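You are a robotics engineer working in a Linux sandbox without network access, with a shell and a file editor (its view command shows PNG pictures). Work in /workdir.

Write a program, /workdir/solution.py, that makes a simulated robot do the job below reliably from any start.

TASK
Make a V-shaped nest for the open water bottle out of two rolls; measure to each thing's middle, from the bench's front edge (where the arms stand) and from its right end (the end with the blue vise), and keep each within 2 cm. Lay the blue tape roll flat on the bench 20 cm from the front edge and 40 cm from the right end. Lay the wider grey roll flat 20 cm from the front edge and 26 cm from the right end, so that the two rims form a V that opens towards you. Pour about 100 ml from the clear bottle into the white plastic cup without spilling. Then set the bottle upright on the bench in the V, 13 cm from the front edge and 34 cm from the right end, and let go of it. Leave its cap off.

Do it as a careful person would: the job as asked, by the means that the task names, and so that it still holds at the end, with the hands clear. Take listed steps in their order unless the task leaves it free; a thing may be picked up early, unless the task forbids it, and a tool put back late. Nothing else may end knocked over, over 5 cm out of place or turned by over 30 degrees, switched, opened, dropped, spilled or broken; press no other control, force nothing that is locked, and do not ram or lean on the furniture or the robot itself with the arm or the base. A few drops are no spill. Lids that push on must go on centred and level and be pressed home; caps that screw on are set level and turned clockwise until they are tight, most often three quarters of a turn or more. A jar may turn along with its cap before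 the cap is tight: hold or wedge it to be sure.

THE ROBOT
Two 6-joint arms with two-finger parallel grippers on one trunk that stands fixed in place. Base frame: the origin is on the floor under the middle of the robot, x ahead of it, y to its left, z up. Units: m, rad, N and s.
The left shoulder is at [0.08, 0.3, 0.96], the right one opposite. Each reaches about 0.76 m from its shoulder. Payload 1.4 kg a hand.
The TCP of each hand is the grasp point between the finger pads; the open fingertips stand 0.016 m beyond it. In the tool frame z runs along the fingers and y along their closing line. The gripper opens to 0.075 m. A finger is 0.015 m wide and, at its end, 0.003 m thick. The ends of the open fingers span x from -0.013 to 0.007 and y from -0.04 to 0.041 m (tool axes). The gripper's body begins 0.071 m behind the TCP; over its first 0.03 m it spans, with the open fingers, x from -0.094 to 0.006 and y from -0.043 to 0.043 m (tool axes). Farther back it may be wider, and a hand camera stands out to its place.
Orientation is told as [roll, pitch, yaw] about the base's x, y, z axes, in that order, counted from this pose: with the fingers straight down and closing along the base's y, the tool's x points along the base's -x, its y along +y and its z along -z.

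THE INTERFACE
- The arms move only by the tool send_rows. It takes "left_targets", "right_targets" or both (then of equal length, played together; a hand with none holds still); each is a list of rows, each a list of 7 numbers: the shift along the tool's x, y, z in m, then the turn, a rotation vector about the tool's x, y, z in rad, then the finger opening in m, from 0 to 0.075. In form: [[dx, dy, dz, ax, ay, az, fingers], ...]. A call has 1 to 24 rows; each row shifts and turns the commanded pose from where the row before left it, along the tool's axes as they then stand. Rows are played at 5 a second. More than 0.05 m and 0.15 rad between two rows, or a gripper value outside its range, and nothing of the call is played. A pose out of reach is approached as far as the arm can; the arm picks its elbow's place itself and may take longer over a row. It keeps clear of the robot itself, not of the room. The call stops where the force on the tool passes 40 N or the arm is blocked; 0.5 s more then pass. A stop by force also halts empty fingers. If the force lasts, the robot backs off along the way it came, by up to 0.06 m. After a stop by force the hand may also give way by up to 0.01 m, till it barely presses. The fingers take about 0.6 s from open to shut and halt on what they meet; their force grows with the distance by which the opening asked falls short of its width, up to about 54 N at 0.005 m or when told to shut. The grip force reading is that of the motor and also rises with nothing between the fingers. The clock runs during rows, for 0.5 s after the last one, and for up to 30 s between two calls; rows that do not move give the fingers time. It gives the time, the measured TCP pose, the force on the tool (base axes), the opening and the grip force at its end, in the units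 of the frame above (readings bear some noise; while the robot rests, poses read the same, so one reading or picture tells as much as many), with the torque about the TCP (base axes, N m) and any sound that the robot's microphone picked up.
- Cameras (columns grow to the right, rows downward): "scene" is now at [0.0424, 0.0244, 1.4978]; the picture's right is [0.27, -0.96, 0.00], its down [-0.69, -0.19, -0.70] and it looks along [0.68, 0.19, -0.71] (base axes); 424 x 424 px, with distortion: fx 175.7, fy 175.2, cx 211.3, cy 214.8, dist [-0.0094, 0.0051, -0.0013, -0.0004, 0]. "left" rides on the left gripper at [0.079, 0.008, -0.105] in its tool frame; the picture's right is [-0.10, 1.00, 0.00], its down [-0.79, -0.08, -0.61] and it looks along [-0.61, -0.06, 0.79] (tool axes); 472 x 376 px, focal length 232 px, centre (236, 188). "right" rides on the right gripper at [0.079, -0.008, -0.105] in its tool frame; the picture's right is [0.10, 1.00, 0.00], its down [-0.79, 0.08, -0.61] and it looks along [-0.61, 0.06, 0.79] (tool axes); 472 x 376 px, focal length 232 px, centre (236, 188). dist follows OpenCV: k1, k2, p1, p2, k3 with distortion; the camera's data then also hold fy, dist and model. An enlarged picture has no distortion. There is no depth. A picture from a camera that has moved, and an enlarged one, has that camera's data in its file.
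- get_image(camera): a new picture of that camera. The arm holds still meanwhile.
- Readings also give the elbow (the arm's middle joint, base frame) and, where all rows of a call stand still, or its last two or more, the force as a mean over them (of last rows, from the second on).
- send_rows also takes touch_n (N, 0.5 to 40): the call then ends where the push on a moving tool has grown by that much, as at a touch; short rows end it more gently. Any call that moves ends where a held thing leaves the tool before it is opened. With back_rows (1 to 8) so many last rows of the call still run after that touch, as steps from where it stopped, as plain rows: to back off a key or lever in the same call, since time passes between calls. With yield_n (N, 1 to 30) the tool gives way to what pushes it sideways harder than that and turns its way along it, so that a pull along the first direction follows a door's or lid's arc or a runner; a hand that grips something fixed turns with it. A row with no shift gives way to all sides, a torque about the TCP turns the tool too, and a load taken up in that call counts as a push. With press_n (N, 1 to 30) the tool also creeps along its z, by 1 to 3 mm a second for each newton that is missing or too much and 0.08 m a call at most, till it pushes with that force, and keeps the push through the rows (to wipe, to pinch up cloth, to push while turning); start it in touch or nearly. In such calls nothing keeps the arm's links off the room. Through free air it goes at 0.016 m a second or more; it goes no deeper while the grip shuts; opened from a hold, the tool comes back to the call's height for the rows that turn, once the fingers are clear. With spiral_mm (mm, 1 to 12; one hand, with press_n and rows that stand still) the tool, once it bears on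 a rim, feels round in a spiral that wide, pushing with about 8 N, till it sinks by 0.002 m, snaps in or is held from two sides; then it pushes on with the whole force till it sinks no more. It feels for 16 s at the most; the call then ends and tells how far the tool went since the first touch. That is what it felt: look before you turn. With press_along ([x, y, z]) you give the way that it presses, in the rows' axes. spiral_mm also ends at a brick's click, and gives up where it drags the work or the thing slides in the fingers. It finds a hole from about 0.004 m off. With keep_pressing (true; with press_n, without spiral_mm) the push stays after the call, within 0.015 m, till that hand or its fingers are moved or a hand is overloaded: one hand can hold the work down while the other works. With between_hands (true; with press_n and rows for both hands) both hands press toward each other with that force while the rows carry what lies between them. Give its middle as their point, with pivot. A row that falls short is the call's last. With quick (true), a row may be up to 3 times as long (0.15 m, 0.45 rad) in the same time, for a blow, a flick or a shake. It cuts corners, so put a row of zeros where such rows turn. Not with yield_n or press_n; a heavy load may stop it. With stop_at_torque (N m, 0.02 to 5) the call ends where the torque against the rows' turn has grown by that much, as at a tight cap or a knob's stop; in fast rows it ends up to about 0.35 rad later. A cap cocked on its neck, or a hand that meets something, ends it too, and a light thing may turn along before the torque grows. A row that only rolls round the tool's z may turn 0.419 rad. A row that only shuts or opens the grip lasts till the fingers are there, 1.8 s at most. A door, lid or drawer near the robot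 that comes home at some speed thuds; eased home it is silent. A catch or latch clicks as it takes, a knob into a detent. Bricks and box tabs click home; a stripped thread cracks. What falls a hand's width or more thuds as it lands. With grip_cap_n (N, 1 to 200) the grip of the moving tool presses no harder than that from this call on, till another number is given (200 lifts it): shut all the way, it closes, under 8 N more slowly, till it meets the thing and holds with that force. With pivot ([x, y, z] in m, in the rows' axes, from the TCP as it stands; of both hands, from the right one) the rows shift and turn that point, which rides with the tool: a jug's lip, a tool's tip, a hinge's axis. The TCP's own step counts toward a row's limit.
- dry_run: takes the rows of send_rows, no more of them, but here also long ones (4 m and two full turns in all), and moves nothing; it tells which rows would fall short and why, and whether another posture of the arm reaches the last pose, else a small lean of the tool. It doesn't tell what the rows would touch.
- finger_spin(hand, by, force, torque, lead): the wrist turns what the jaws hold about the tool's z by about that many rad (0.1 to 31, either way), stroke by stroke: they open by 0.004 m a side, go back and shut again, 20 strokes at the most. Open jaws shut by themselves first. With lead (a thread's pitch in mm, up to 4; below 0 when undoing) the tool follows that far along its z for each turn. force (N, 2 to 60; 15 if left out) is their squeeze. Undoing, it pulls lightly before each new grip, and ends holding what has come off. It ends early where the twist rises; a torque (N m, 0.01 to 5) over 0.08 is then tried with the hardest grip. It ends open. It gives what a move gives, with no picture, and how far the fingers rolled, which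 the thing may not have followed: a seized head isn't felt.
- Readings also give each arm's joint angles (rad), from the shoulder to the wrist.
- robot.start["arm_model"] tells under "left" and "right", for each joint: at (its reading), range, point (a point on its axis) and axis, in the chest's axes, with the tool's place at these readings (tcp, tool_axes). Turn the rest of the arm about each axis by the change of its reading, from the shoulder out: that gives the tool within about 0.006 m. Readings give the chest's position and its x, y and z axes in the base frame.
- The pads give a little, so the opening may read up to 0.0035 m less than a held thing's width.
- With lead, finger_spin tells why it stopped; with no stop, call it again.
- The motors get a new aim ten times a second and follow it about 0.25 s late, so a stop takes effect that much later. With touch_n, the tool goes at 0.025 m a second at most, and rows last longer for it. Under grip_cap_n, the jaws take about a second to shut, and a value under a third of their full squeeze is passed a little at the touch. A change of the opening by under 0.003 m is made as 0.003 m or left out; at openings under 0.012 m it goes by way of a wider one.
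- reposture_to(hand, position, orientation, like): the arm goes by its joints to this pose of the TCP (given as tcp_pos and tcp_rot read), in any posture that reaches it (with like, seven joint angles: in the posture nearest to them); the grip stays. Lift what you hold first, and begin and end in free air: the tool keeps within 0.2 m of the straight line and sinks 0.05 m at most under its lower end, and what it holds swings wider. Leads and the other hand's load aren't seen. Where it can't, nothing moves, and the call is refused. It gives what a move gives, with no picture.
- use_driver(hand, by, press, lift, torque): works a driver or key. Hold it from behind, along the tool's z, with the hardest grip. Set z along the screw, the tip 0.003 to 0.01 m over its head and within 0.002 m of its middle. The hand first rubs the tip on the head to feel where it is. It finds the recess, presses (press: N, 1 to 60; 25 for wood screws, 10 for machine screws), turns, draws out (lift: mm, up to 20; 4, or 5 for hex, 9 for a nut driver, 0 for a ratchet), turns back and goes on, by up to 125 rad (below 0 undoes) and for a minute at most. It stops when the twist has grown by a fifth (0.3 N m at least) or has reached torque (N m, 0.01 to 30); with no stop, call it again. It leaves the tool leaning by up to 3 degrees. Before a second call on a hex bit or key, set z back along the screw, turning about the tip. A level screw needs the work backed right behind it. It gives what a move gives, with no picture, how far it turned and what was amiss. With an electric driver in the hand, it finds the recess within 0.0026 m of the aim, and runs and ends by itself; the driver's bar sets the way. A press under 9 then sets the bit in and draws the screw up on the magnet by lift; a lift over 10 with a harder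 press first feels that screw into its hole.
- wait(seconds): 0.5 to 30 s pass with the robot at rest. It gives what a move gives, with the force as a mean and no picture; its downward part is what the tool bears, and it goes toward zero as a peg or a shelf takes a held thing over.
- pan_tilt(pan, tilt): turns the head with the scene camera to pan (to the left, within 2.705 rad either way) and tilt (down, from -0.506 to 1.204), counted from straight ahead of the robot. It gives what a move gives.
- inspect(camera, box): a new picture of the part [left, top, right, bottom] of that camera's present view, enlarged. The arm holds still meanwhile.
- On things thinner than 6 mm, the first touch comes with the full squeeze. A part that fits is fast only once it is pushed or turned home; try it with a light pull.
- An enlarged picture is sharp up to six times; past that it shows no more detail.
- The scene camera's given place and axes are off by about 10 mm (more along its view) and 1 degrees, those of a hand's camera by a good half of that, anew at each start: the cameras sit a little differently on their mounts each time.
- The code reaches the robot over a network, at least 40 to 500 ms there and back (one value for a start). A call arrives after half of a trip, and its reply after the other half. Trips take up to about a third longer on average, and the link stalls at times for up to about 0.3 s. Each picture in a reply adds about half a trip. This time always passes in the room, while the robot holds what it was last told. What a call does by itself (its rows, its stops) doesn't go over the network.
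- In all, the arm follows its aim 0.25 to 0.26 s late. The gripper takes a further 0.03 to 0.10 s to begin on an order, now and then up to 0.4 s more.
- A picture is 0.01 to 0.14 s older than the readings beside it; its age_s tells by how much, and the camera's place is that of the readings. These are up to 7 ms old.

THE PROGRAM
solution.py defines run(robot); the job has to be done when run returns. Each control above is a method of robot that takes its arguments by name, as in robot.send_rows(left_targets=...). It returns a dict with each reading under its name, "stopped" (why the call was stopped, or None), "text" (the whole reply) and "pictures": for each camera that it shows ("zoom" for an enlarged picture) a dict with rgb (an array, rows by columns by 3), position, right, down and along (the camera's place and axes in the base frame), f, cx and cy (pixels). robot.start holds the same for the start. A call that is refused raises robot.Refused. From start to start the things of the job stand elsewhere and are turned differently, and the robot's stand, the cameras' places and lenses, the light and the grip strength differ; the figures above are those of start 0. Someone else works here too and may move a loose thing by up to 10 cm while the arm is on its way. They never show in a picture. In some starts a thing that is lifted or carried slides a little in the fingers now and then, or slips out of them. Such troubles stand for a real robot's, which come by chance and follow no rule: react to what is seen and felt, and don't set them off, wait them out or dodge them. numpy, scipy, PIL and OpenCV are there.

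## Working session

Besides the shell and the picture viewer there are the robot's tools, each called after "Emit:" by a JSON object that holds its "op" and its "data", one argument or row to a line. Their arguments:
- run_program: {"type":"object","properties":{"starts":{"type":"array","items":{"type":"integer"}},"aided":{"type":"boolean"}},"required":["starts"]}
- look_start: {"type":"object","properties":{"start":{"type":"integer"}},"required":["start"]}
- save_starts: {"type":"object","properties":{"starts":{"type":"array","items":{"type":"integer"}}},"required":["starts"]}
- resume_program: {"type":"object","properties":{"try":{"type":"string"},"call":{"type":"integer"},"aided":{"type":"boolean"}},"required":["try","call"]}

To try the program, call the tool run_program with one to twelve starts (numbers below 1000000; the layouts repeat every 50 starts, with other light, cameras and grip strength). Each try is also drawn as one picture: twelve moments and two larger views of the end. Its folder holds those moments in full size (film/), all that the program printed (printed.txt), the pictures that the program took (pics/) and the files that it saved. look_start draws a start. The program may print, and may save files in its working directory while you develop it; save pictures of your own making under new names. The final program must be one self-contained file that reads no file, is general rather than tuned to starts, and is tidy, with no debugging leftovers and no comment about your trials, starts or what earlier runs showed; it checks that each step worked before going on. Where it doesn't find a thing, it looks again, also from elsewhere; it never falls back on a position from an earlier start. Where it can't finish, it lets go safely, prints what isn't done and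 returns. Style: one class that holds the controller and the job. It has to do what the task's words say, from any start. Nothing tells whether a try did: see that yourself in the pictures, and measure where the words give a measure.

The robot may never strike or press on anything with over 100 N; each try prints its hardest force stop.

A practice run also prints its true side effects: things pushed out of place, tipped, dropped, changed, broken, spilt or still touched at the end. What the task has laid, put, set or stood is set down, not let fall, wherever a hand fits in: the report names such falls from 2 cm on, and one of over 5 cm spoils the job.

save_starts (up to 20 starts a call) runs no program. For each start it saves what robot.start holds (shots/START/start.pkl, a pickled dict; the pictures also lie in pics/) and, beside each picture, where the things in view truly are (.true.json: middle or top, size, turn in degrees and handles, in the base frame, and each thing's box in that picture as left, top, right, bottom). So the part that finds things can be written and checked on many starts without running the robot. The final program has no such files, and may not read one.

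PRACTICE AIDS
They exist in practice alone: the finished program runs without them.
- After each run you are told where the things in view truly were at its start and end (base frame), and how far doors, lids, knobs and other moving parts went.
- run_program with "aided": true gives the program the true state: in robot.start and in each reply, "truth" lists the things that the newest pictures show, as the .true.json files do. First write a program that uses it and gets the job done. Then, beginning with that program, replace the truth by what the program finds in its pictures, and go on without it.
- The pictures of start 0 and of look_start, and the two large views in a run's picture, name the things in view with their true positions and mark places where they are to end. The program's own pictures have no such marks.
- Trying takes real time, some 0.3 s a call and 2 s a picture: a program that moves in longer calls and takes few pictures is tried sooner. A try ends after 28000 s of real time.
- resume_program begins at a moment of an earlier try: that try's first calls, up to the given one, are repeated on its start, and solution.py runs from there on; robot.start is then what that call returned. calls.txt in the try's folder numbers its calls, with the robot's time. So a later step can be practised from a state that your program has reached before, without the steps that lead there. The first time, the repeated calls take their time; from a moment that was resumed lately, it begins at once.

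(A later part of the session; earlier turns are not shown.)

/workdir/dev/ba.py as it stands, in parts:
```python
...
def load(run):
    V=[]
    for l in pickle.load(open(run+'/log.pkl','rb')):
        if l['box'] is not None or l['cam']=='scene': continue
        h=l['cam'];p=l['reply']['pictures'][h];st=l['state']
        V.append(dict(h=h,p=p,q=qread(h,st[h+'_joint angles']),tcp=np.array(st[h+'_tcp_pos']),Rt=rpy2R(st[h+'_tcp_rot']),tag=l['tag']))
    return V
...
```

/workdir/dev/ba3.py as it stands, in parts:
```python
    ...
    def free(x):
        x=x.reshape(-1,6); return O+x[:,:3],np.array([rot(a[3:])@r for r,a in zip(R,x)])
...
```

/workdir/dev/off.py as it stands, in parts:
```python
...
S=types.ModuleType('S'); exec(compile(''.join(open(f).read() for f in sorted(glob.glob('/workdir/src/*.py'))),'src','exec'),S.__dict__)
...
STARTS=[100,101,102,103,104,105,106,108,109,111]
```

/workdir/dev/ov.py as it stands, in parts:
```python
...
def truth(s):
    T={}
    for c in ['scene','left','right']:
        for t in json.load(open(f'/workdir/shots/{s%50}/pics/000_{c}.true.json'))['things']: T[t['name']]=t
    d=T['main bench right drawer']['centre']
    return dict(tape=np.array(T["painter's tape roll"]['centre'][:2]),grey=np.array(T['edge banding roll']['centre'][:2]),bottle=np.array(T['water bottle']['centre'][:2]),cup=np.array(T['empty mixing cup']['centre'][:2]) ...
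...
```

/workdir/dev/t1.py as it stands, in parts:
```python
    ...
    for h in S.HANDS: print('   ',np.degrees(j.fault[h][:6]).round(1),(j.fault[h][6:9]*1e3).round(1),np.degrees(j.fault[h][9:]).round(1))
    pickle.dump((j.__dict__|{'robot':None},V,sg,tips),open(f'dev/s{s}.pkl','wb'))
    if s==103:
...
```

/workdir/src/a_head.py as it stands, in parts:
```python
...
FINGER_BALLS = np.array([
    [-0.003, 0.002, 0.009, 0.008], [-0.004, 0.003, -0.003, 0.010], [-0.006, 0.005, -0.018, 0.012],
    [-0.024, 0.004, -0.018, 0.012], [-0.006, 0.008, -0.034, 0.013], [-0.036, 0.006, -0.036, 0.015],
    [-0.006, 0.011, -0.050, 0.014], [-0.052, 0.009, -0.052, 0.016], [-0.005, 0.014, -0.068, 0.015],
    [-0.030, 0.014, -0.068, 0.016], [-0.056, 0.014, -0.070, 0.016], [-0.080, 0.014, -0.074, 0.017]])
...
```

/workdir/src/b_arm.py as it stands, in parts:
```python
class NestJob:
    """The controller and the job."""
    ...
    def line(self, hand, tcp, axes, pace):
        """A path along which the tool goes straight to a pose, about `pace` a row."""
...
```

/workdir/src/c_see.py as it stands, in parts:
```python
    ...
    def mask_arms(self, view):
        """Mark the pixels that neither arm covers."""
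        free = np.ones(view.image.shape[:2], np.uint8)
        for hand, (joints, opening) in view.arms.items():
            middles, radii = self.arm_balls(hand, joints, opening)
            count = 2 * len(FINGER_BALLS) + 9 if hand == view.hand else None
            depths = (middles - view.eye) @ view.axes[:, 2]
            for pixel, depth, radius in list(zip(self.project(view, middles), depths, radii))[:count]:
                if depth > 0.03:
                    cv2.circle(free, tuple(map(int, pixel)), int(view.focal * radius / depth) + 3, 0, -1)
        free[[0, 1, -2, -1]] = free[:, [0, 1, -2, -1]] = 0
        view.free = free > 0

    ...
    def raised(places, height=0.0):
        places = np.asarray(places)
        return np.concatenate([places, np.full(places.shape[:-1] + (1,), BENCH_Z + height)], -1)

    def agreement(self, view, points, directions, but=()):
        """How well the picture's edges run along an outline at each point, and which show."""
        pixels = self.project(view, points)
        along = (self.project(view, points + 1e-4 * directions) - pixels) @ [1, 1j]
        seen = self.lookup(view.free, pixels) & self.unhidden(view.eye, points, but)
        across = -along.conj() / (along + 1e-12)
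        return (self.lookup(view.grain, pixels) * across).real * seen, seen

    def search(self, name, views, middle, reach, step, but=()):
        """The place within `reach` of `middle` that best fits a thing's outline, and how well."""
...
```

View /workdir/pics/a.png

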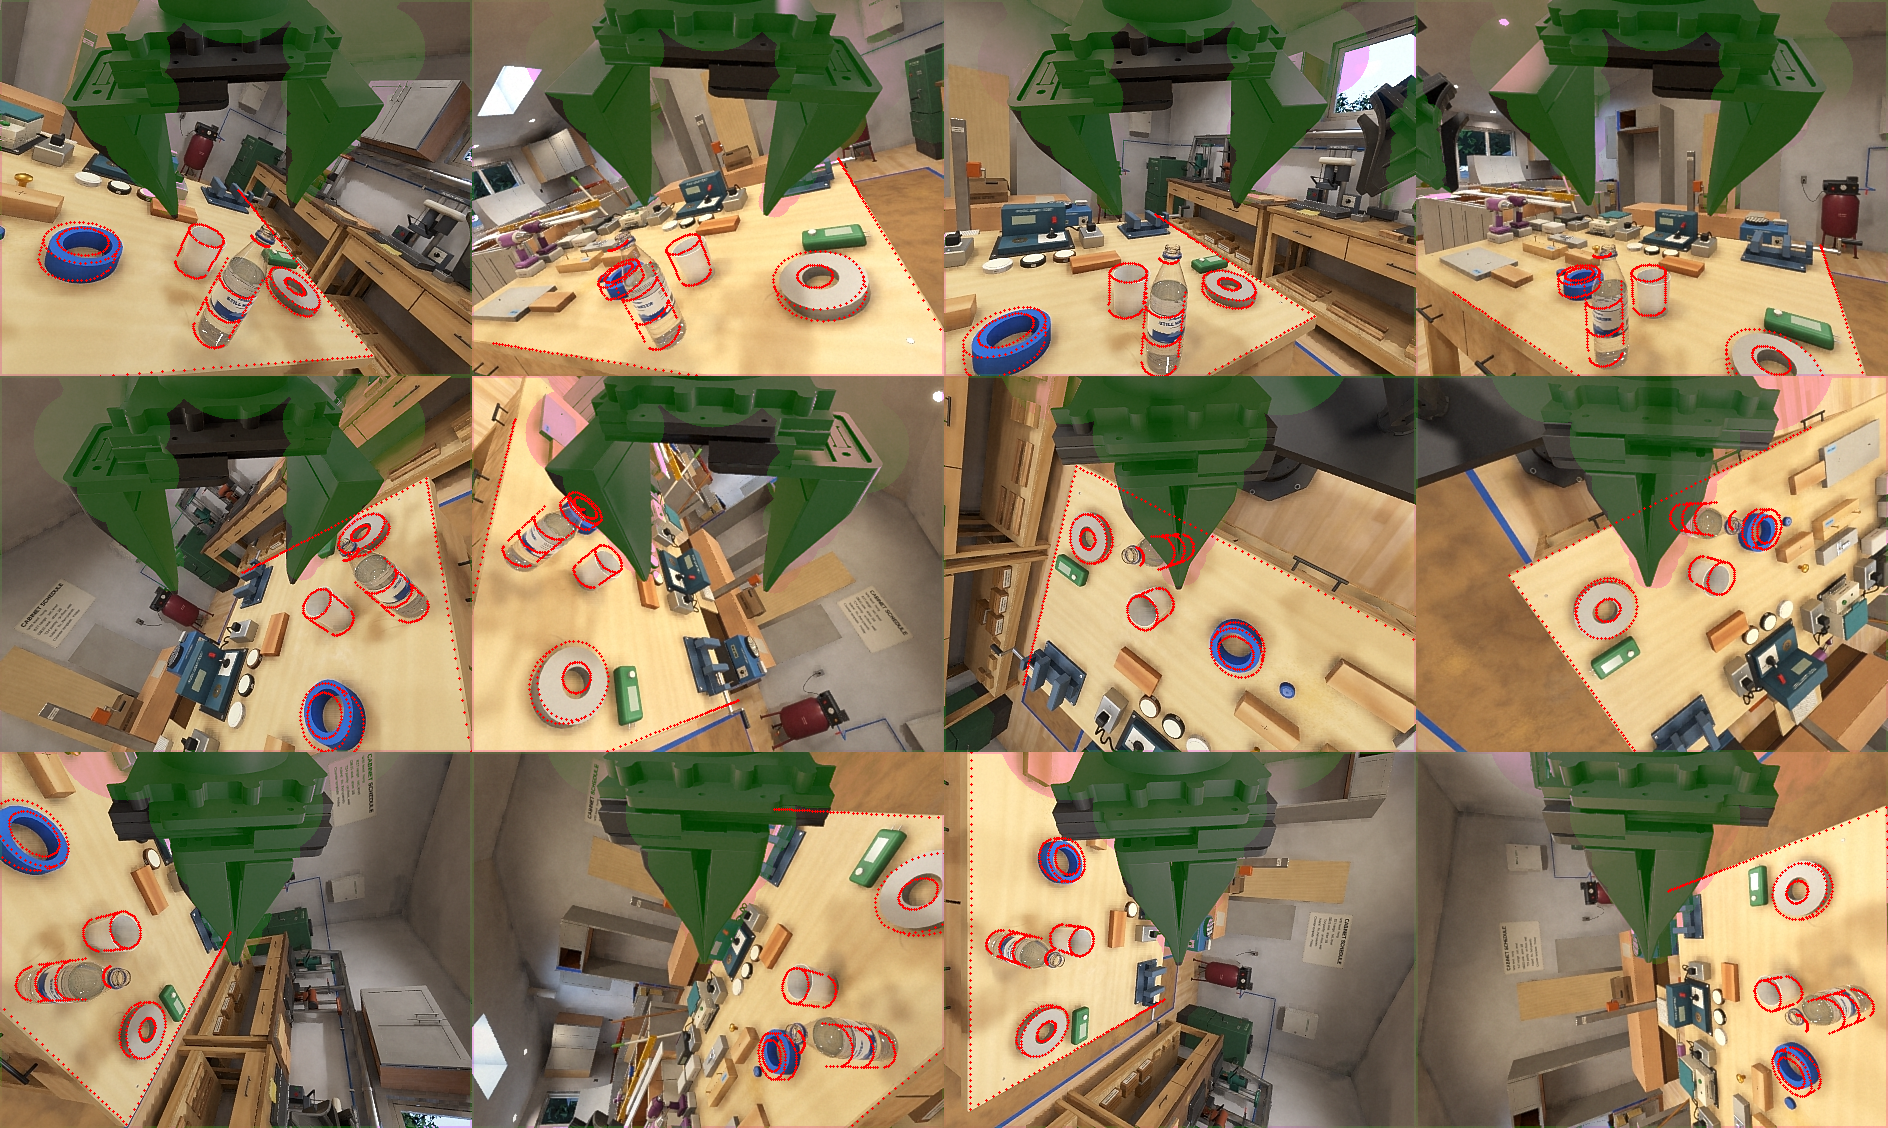

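```bash
cd /workdir; python3 - <<'E'
s=open('/workdir/src/c_see.py').read()
s=s.replace("count = 2 * len(FINGER_BALLS) + 9 if hand == view.hand else None","count = 2 * len(FINGER_BALLS) if hand == view.hand else None")
s=s.replace("free[[0, 1, -2, -1]] = free[:, [0, 1, -2, -1]] = 0","free[[0, 1, -2, -1]] = free[:, [0, 1, -2, -1]] = free[275:, 75:-75] = 0")
open('/workdir/src/c_see.py','w').write(s)
E
cat > dev/t2.py <<'E'
from off import *
import matplotlib; matplotlib.use('Agg'); import matplotlib.pyplot as plt
fig,ax=plt.subplots(2,1,figsize=(16,9))
for s in STARTS:
    d,V,sg,tips=pickle.load(open(f'dev/s{s}.pkl','rb')); j=S.NestJob.__new__(S.NestJob); j.__dict__=d; T=truth(s)
    for v in V: j.mask_arms(v)
    t=time.time(); o=[]
    for n in S.THINGS:
        p,sc=j.search(n,V,np.array([.62,0.0]),(.27,.5),.006); o.append((n,((p-T[n])*1e3).round().tolist(),round(float(sc),2))); j.place[n]=p
    print(s,o,round(time.time()-t,1))
    for k in range(2):
        off=np.arange(-.12,.08,.002); al=np.arange(0.02,.7 if k==0 else .4,.015)
        P=np.zeros((len(off),len(al),2)); P[...,k]=off[:,None]; P[...,1-k]=al; P=j.raised(P+T['corner'])
        A=[j.agreement(v,P,np.eye(3)[1-k]) for v in V]
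        ax[k].plot(off,sum(a.mean(1) for a,_ in A)/sum(b.mean(1) for _,b in A))
plt.savefig('pics/a.png')
E
python3 dev/t2.py
```

```text
Traceback (most recent call last):
  File "/workdir/dev/t2.py", line 2, in <module>
    import matplotlib; matplotlib.use('Agg'); import matplotlib.pyplot as plt
    ^^^^^^^^^^^^^^^^^
ModuleNotFoundError: No module named 'matplotlib'
```

```bash
cd /workdir; cat > dev/plot.py <<'E'
import numpy as np, cv2
def plot(curves,W=1200,H=400,ylim=None):
    im=np.full((H,W,3),255,np.uint8); X=np.concatenate([c[0] for c in curves]); Y=np.concatenate([c[1] for c in curves])
    x0,x1=np.nanmin(X),np.nanmax(X); y0,y1=ylim or (np.nanmin(Y),np.nanmax(Y))
    f=lambda x,y:np.c_[50+(np.array(x)-x0)/(x1-x0)*(W-70),H-25-(np.array(y)-y0)/(y1-y0)*(H-40)].astype(np.int32)
    for x in np.linspace(x0,x1,11): p=f([x],[y0])[0]; cv2.line(im,(p[0],0),tuple(p),(225,)*3); cv2.putText(im,'%.3g'%x,(p[0]-15,H-8),0,.4,(0,0,0))
    for y in np.linspace(y0,y1,6): p=f([x0],[y])[0]; cv2.line(im,(W,p[1]),tuple(p),(225,)*3); cv2.putText(im,'%.3g'%y,(2,p[1]),0,.4,(0,0,0))
    for i,(x,y) in enumerate(curves):
        c=cv2.cvtColor(np.uint8([[[i*37%180,255,200]]]),cv2.COLOR_HSV2RGB)[0,0].tolist(); cv2.polylines(im,[f(x,np.nan_to_num(y))],False,c,1,cv2.LINE_AA)
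    return im
E
sed -i 's/^import matplotlib.*/from plot import plot/; s/^fig,ax.*/ax=[[],[]]/; s/ax\[k\].plot(\(.*\))$/ax[k].append((\1))/; s/^plt.savefig.*/mont([plot(a) for a in ax],"pics\/a.png",1)/' dev/t2.py; python3 dev/t2.py
```

```text
100 [('tape', [-11.0, -6.0], 0.79), ('grey', [-17.0, 2.0], 0.76), ('cup', [-12.0, -3.0], 0.51), ('bottle', [-5.0, -6.0], 0.64)] 34.2
101 [('tape', [-10.0, -9.0], 0.57), ('grey', [-13.0, -2.0], 0.78), ('cup', [-9.0, -5.0], 0.52), ('bottle', [-1.0, -5.0], 0.67)] 34.6
102 [('tape', [-10.0, 0.0], 0.71), ('grey', [-18.0, 7.0], 0.73), ('cup', [-10.0, 1.0], 0.6), ('bottle', [-3.0, 2.0], 0.63)] 34.2
103 [('tape', [-4.0, -8.0], 0.7), ('grey', [-3.0, -5.0], 0.8), ('cup', [-1.0, -10.0], 0.59), ('bottle', [4.0, -11.0], 0.67)] 23.7
104 [('tape', [4.0, -20.0], 0.65), ('grey', [-19.0, -19.0], 0.78), ('cup', [-1.0, -19.0], 0.61), ('bottle', [2.0, -15.0], 0.61)] 33.1
105 [('tape', [-10.0, -14.0], 0.65), ('grey', [-12.0, -5.0], 0.85), ('cup', [-9.0, -11.0], 0.51), ('bottle', [-3.0, -11.0], 0.69)] 28.3
106 [('tape', [-6.0, 0.0], 0.56), ('grey', [-6.0, 9.0], 0.76), ('cup', [-4.0, 3.0], 0.62), ('bottle', [-3.0, -1.0], 0.65)] 28.8
108 [('tape', [6.0, -2.0], 0.77), ('grey', [-1.0, 2.0], 0.75), ('cup', [0.0, -2.0], 0.59), ('bottle', [9.0, 0.0], 0.72)] 24.3
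109 [('tape', [-14.0, -2.0], 0.58), ('grey', [-14.0, 5.0], 0.79), ('cup', [-9.0, 2.0], 0.68), ('bottle', [-10.0, -2.0], 0.7)] 21.3
111 [('tape', [-6.0, 19.0], 0.8), ('grey', [4.0, 16.0], 0.81), ('cup', [-1.0, 18.0], 0.68), ('bottle', [0.0, 16.0], 0.72)] 23.2
```

View /workdir/pics/a.png

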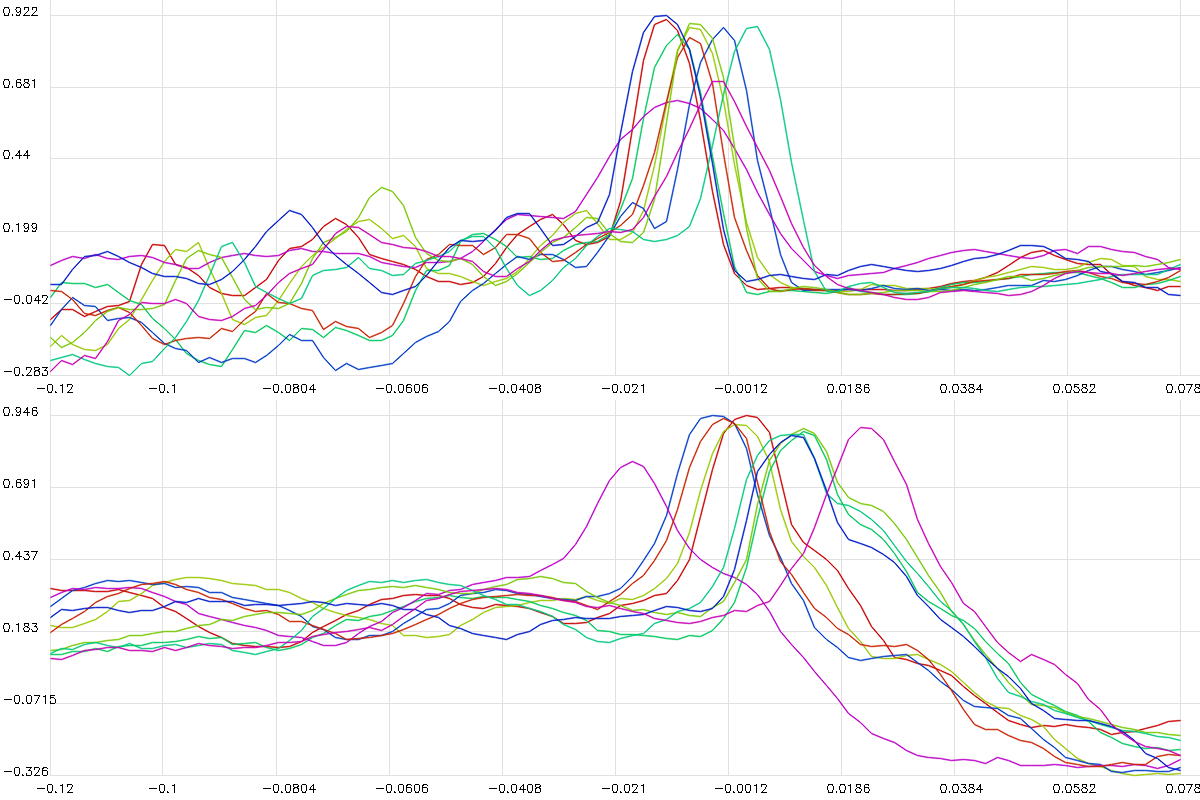

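```bash
cd /workdir; ls src dev; wc -l src/*
```

```text
dev:
ba.py
ba2.py
ba3.py
base.py
chk.py
kin.py
meas.py
mont.py
off.py
ov.py
p1.py
p2.py
p3.py
p4.py
p5.py
plot.py
rec.py
s100.pkl
s101.pkl
s102.pkl
s103.pkl
s104.pkl
s105.pkl
s106.pkl
s108.pkl
s109.pkl
s111.pkl
t.py
t1.py
t2.py
t_survey.py
tips.py
tr0.pkl
tr3.pkl
tr4.pkl
true0.pkl
true3.pkl
true4.pkl
vp.py

src:
a_head.py
b_arm.py
c_see.py
   83 src/a_head.py
  161 src/b_arm.py
  332 src/c_see.py
  576 total
```

```bash
cd /workdir; cat src/a_head.py src/b_arm.py
```

```text
"""Lay two rolls as a V, pour 100 ml from the bottle into the cup, stand the bottle in the V.

The hand cameras survey the bench first; that also tells how far each arm truly lies from its
readings. Then one hand works while the camera of the other watches and measures.
Lengths are in metres and angles in radians, in the base frame.
"""
from types import SimpleNamespace

import cv2
import numpy as np
from scipy import ndimage, sparse
from scipy.sparse import csgraph
from scipy.sparse.linalg import splu
from scipy.spatial.transform import Rotation

# The job. Places are (from the bench's front edge, from its right end).
GOALS = {"tape": (0.20, 0.40), "grey": (0.20, 0.26), "bottle": (0.13, 0.34)}
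TOLERANCE = 0.02
CUP_LEEWAY = 0.05
POUR_ML = 100.0

# The bench and the things on it.
BENCH_Z = 0.86
THINGS = ("tape", "grey", "cup", "bottle")
RADIUS = {"tape": 0.056, "grey": 0.070, "cup": 0.041, "bottle": 0.032}
HEIGHT = {"tape": 0.036, "grey": 0.022, "cup": 0.085, "bottle": 0.213}
HOLE = {"tape": 0.038, "grey": 0.028}
# Circles that show as edges: radius, height, and whether the far half shows too from above.
CIRCLES = {
    "tape": [(0.056, 0.036, True), (0.038, 0.036, True), (0.056, 0.0, False)],
    "grey": [(0.070, 0.022, True), (0.028, 0.022, True), (0.070, 0.0, False)],
    "cup": [(0.041, 0.085, True), (0.039, 0.0, False)],
    "bottle": [(0.032, 0.060, False), (0.032, 0.110, False), (0.031, 0.003, False),
               (0.016, 0.192, False)],
}
# Flanks that show as edges: radius and height at their lower and at their upper end.
FLANKS = {
    "tape": [(0.056, 0.0, 0.056, 0.036)],
    "grey": [(0.070, 0.0, 0.070, 0.022)],
    "cup": [(0.039, 0.0, 0.041, 0.085)],
    "bottle": [(0.032, 0.01, 0.032, 0.06), (0.032, 0.06, 0.032, 0.11), (0.032, 0.11, 0.032, 0.14)],
}

# The arms. Joints: swing, shoulder, elbow, wrist pitch, wrist yaw, roll.
HANDS = ("left", "right")
OTHER = {"left": "right", "right": "left"}
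SIDE = {"left": 1.0, "right": -1.0}
BASE = {hand: np.array([0.06, 0.3 * SIDE[hand], 0.96]) for hand in HANDS}
JOINT_MIN = np.array([-1.4, -1.5, 0.3, -1.53, -1.53, -2.05])
JOINT_MAX = np.array([1.4, 2.05, 3.05, 1.53, 1.53, 2.05])
STIFFNESS = np.array([80.0, 80.0, 80.0, 10.0, 10.0, 10.0])
FRICTION = np.radians([0.2, 0.5, 0.55, 0.5, 0.2, 0.25])
OPEN = 0.075
EX, EY, EZ = np.eye(3)
FINGERS_AHEAD = np.array([[0.0, 0.0, 1.0], [0.0, 1.0, 0.0], [-1.0, 0.0, 0.0]])
# Balls that fill out the hand, in tool axes: x, y, z, radius. A finger's y counts from its pad.
FINGER_BALLS = np.array([
    [-0.003, 0.002, 0.009, 0.008], [-0.004, 0.003, -0.003, 0.010], [-0.006, 0.005, -0.018, 0.012],
    [-0.024, 0.004, -0.018, 0.012], [-0.006, 0.008, -0.034, 0.013], [-0.036, 0.006, -0.036, 0.015],
    [-0.006, 0.011, -0.050, 0.014], [-0.052, 0.009, -0.052, 0.016], [-0.005, 0.014, -0.068, 0.015],
    [-0.030, 0.014, -0.068, 0.016], [-0.056, 0.014, -0.070, 0.016], [-0.080, 0.014, -0.074, 0.017]])
PALM_BALLS = np.array(
    [[x, y, -0.089, 0.02] for x in (-0.01, -0.044, -0.078) for y in (-0.03, 0.0, 0.03)]
    + [[-0.044, 0.0, z, 0.04] for z in (-0.13, -0.165, -0.2)])
CAMERA_BALLS = np.array([[0.04, 0.0, -0.11, 0.012], [0.082, 0.0, -0.11, 0.022]])

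# How far joint offsets, camera shift and camera turn, and the joints' play in one view, may be off.
FAULT_SPREAD = np.array([0.04] * 6 + [0.007] * 3 + [0.012] * 3)
PLAY_SPREAD = 0.005
ANCHOR = np.array([-0.4, 0.0, 1.2])

# Postures of the right arm, mirrored for the left, that look at the bench from above it.
SURVEY = np.array([
    [0.10, -0.26, 1.48, 1.34, 0.48, 0.16],
    [0.60, -0.33, 1.29, 1.42, 0.00, 0.23],
    [0.42, -0.22, 1.06, 1.39, -0.41, -0.83],
    [0.85, -0.24, 1.35, 1.38, -0.70, -1.77],
    [0.10, 0.45, 0.95, 0.55, 0.00, -0.60],
    [0.03, 0.10, 0.88, 1.42, 1.02, 1.08],
    [0.10, -0.15, 0.65, 1.42, 0.65, 1.88],
])


class NestJob:
    """The controller and the job."""

    def __init__(self, robot):
        self.robot = robot
        self.reading = robot.start
        self.random = np.random.default_rng(0)
        self.opening = dict.fromkeys(HANDS, OPEN)
        self.load = dict.fromkeys(HANDS, 0.0)
        self.aim, self.command, self.slack, self.trim, self.mount = {}, {}, {}, {}, {}
        for hand in HANDS:
            self.take_over(hand)
            tcp, axes = self.tool_reading(hand)
            picture = robot.start["pictures"][hand]
            lens = np.array([picture["right"], picture["down"], picture["along"]]).T
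            self.mount[hand] = (axes.T @ (picture["position"] - tcp),
                                Rotation.from_matrix(axes.T @ lens).as_matrix())
        # For each arm: six joint offsets, then the shift and the turn of its camera on the mount.
        self.fault = {hand: np.zeros(12) for hand in HANDS}
        self.bench = np.zeros(3)
        self.place = {}

    # ------------------------------------------------------------------ kinematics

    @staticmethod
    def turn(vector):
        """Rotation matrices of rotation vectors."""
        vector = np.asarray(vector, float)
        angle = np.linalg.norm(vector, axis=-1)[..., None, None]
        skew = np.cross(np.eye(3), vector[..., None, :])
        return (np.eye(3) + np.sinc(angle / np.pi) * skew
                + 0.5 * np.sinc(angle / (2 * np.pi)) ** 2 * (skew @ skew))

    def about(self, axis, angle):
        return self.turn(np.multiply.outer(angle, axis))

    def attitude(self, heading, pitch):
        """Tool axes with level jaws; at pitch 0 the fingers point straight down."""
        return self.about(EZ, heading) @ self.about(EY, np.pi / 2 - pitch) @ FINGERS_AHEAD

    def forward(self, hand, joints):
        """The TCP, the tool's axes, the elbow and the wrist at these joint angles."""
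        swing, shoulder, bend, pitch, yaw, roll = np.moveaxis(joints, -1, 0)
        axes = self.about(EZ, swing)
        point = BASE[hand] + axes @ [0.02, 0, 0]
        axes = axes @ self.about(EY, shoulder)
        elbow = point + axes @ [0, 0, 0.264]
        axes = axes @ self.about(EY, bend - np.pi / 2)
        wrist = elbow + axes @ [0.245, 0, 0.06]
        axes = axes @ self.about(EY, pitch)
        point = wrist + axes @ [0.074, 0, 0]
        axes = axes @ self.about(EZ, yaw) @ self.about(EX, roll)
        return point + axes @ [0.1663, 0, -0.044], axes @ FINGERS_AHEAD, elbow, wrist

    def inverse(self, hand, tcp, axes):
        """Joint angles for a tool pose; out of reach, the elbow comes out straight or folded."""
        x, y, z = np.moveaxis(tcp - axes @ [0.044, 0, 0.1663] - BASE[hand], -1, 0)
        swing = np.arctan2(y, x)
        rest = self.about(EZ, -swing) @ axes @ FINGERS_AHEAD.T
        yaw = np.arcsin(np.clip(rest[..., 1, 0], -1, 1))
        slope = np.arctan2(-rest[..., 2, 0], rest[..., 0, 0])
        rest = self.about(EZ, -yaw) @ self.about(EY, -slope) @ rest
        roll = np.arctan2(rest[..., 2, 1], rest[..., 1, 1])
        out = np.hypot(x, y) - 0.02 - 0.074 * np.cos(slope)
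        rise = z + 0.074 * np.sin(slope)
        upper, lower = 0.264, np.hypot(0.245, 0.06)
        knee = np.arccos(np.clip((out ** 2 + rise ** 2 - upper ** 2 - lower ** 2)
                                 / (2 * upper * lower), -1, 1))
        shoulder = (np.arctan2(out, rise)
                    - np.arctan2(lower * np.sin(knee), upper + lower * np.cos(knee)))
        bend = knee + np.arctan2(0.06, 0.245)
        return np.stack([swing, shoulder, bend, slope - shoulder - bend + np.pi / 2, yaw, roll], -1)

    def tool_reading(self, hand):
        turned = Rotation.from_euler("xyz", self.reading[hand + "_tcp_rot"]).as_matrix()
        return np.array(self.reading[hand + "_tcp_pos"]), turned @ np.diag([-1.0, 1.0, -1.0])

    def joints(self, hand):
        """The joint angles as the motors read them."""
        return self.inverse(hand, *self.tool_reading(hand))

    def pose_at(self, hand, joints):
        """Where the tool truly is when the motors read these angles."""
        return self.forward(hand, joints + self.fault[hand][:6])[:2]

    def joints_for(self, hand, tcp, axes):
        """What the motors must read for the tool to be truly at this pose."""
        return self.inverse(hand, tcp, axes) - self.fault[hand][:6]

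    def sag(self, hand, joints):
        """How far each joint gives for a newton of weight in the hand."""
        probes = joints[..., None, :] + 1e-5 * np.eye(7, 6, -1)
        height = self.forward(hand, probes)[0][..., 2]
        return (height[..., 1:] - height[..., :1]) / 1e-5 / STIFFNESS

    # ------------------------------------------------------------------ motion

    def take_over(self, hand):
        """Go on from where the arm is, as the robot does after a stop."""
        self.aim[hand] = self.command[hand] = self.joints(hand)
        self.slack[hand], self.trim[hand] = np.zeros(6), np.zeros(6)

    def rows_along(self, hand, path, load):
        """Rows that lead the soft joints along a path, allowing for friction and for the load."""
        commands = [self.command[hand]]
        loads = np.linspace(self.load[hand], load, len(path) + 1)[1:]
        for aim, lift in zip(path, loads[:, None] * self.sag(hand, path)):
            step = aim - self.aim[hand]
            self.slack[hand] = np.clip(self.slack[hand] + step / 0.003, -1, 1)
            self.trim[hand] = self.trim[hand] * np.exp(-np.abs(step).max() / 0.2)
            self.aim[hand] = aim
            lead = FRICTION * self.slack[hand] + self.trim[hand] + lift
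            commands.append(np.clip(aim + lead, JOINT_MIN, JOINT_MAX))
        self.command[hand], self.load[hand] = commands[-1], load
        while True:
            tcp, axes = self.forward(hand, np.array(commands))[:2]
            shifts = np.einsum("nji,nj->ni", axes[:-1], np.diff(tcp, axis=0))
            turns = Rotation.from_matrix(axes[:-1].transpose(0, 2, 1) @ axes[1:]).as_rotvec()
            size = np.maximum(np.linalg.norm(shifts, axis=1) / 0.048,
                              np.linalg.norm(turns, axis=1) / 0.145)
            if size.max() < 1:
                return np.hstack([shifts, turns]).tolist()
            at = size.argmax()
            commands.insert(at + 1, (commands[at] + commands[at + 1]) / 2)

    def play(self, paths, load=None, rest=1, **options):
        """Lead each hand along its joint path; `load` is the weight it carries by the end."""
        rows = {hand: self.rows_along(hand, np.atleast_2d(path),
                                      self.load[hand] if load is None else load)
                for hand, path in paths.items()}
        count = max(map(len, rows.values())) + rest
        for hand, steps in rows.items():
            steps += [[0.0] * 6] * (count - len(steps))
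            rows[hand] = [step + [float(self.opening[hand])] for step in steps]
        for first in range(0, count, 24):
            self.reading = self.robot.send_rows(
                **{hand + "_targets": rows[hand][first:first + 24] for hand in rows}, **options)
            if self.reading["stopped"]:
                for hand in rows:
                    self.take_over(hand)
                    self.load[hand] = 0.0
                raise RuntimeError("the move was stopped: %s" % self.reading["stopped"])

    def swing(self, hand, goal, pace=0.03):
        """A path straight in the joints, with the tool going about `pace` a row."""
        start = self.aim[hand]
        tcp, axes = self.forward(hand, np.linspace(start, goal, 9))[:2]
        travel = np.linalg.norm(np.diff(tcp, axis=0), axis=1).sum()
        turned = Rotation.from_matrix(axes[:-1].transpose(0, 2, 1) @ axes[1:]).magnitude().sum()
        count = int(max(travel, turned / 3.5, np.abs(goal - start).max() / 3.5) / pace) + 1
        return np.linspace(start, goal, count + 1)[1:]

    def line(self, hand, tcp, axes, pace):
        """A path along which the tool goes straight to a pose, about `pace` a row."""
        start, facing = self.pose_at(hand, self.aim[hand])
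        twist = Rotation.from_matrix(axes @ facing.T).as_rotvec()
        count = int(max(np.linalg.norm(tcp - start), np.linalg.norm(twist) / 4) / pace) + 1
        share = np.linspace(0, 1, count + 1)[1:, None]
        return self.joints_for(hand, start + share * (tcp - start),
                               self.turn(share * twist) @ facing)
```

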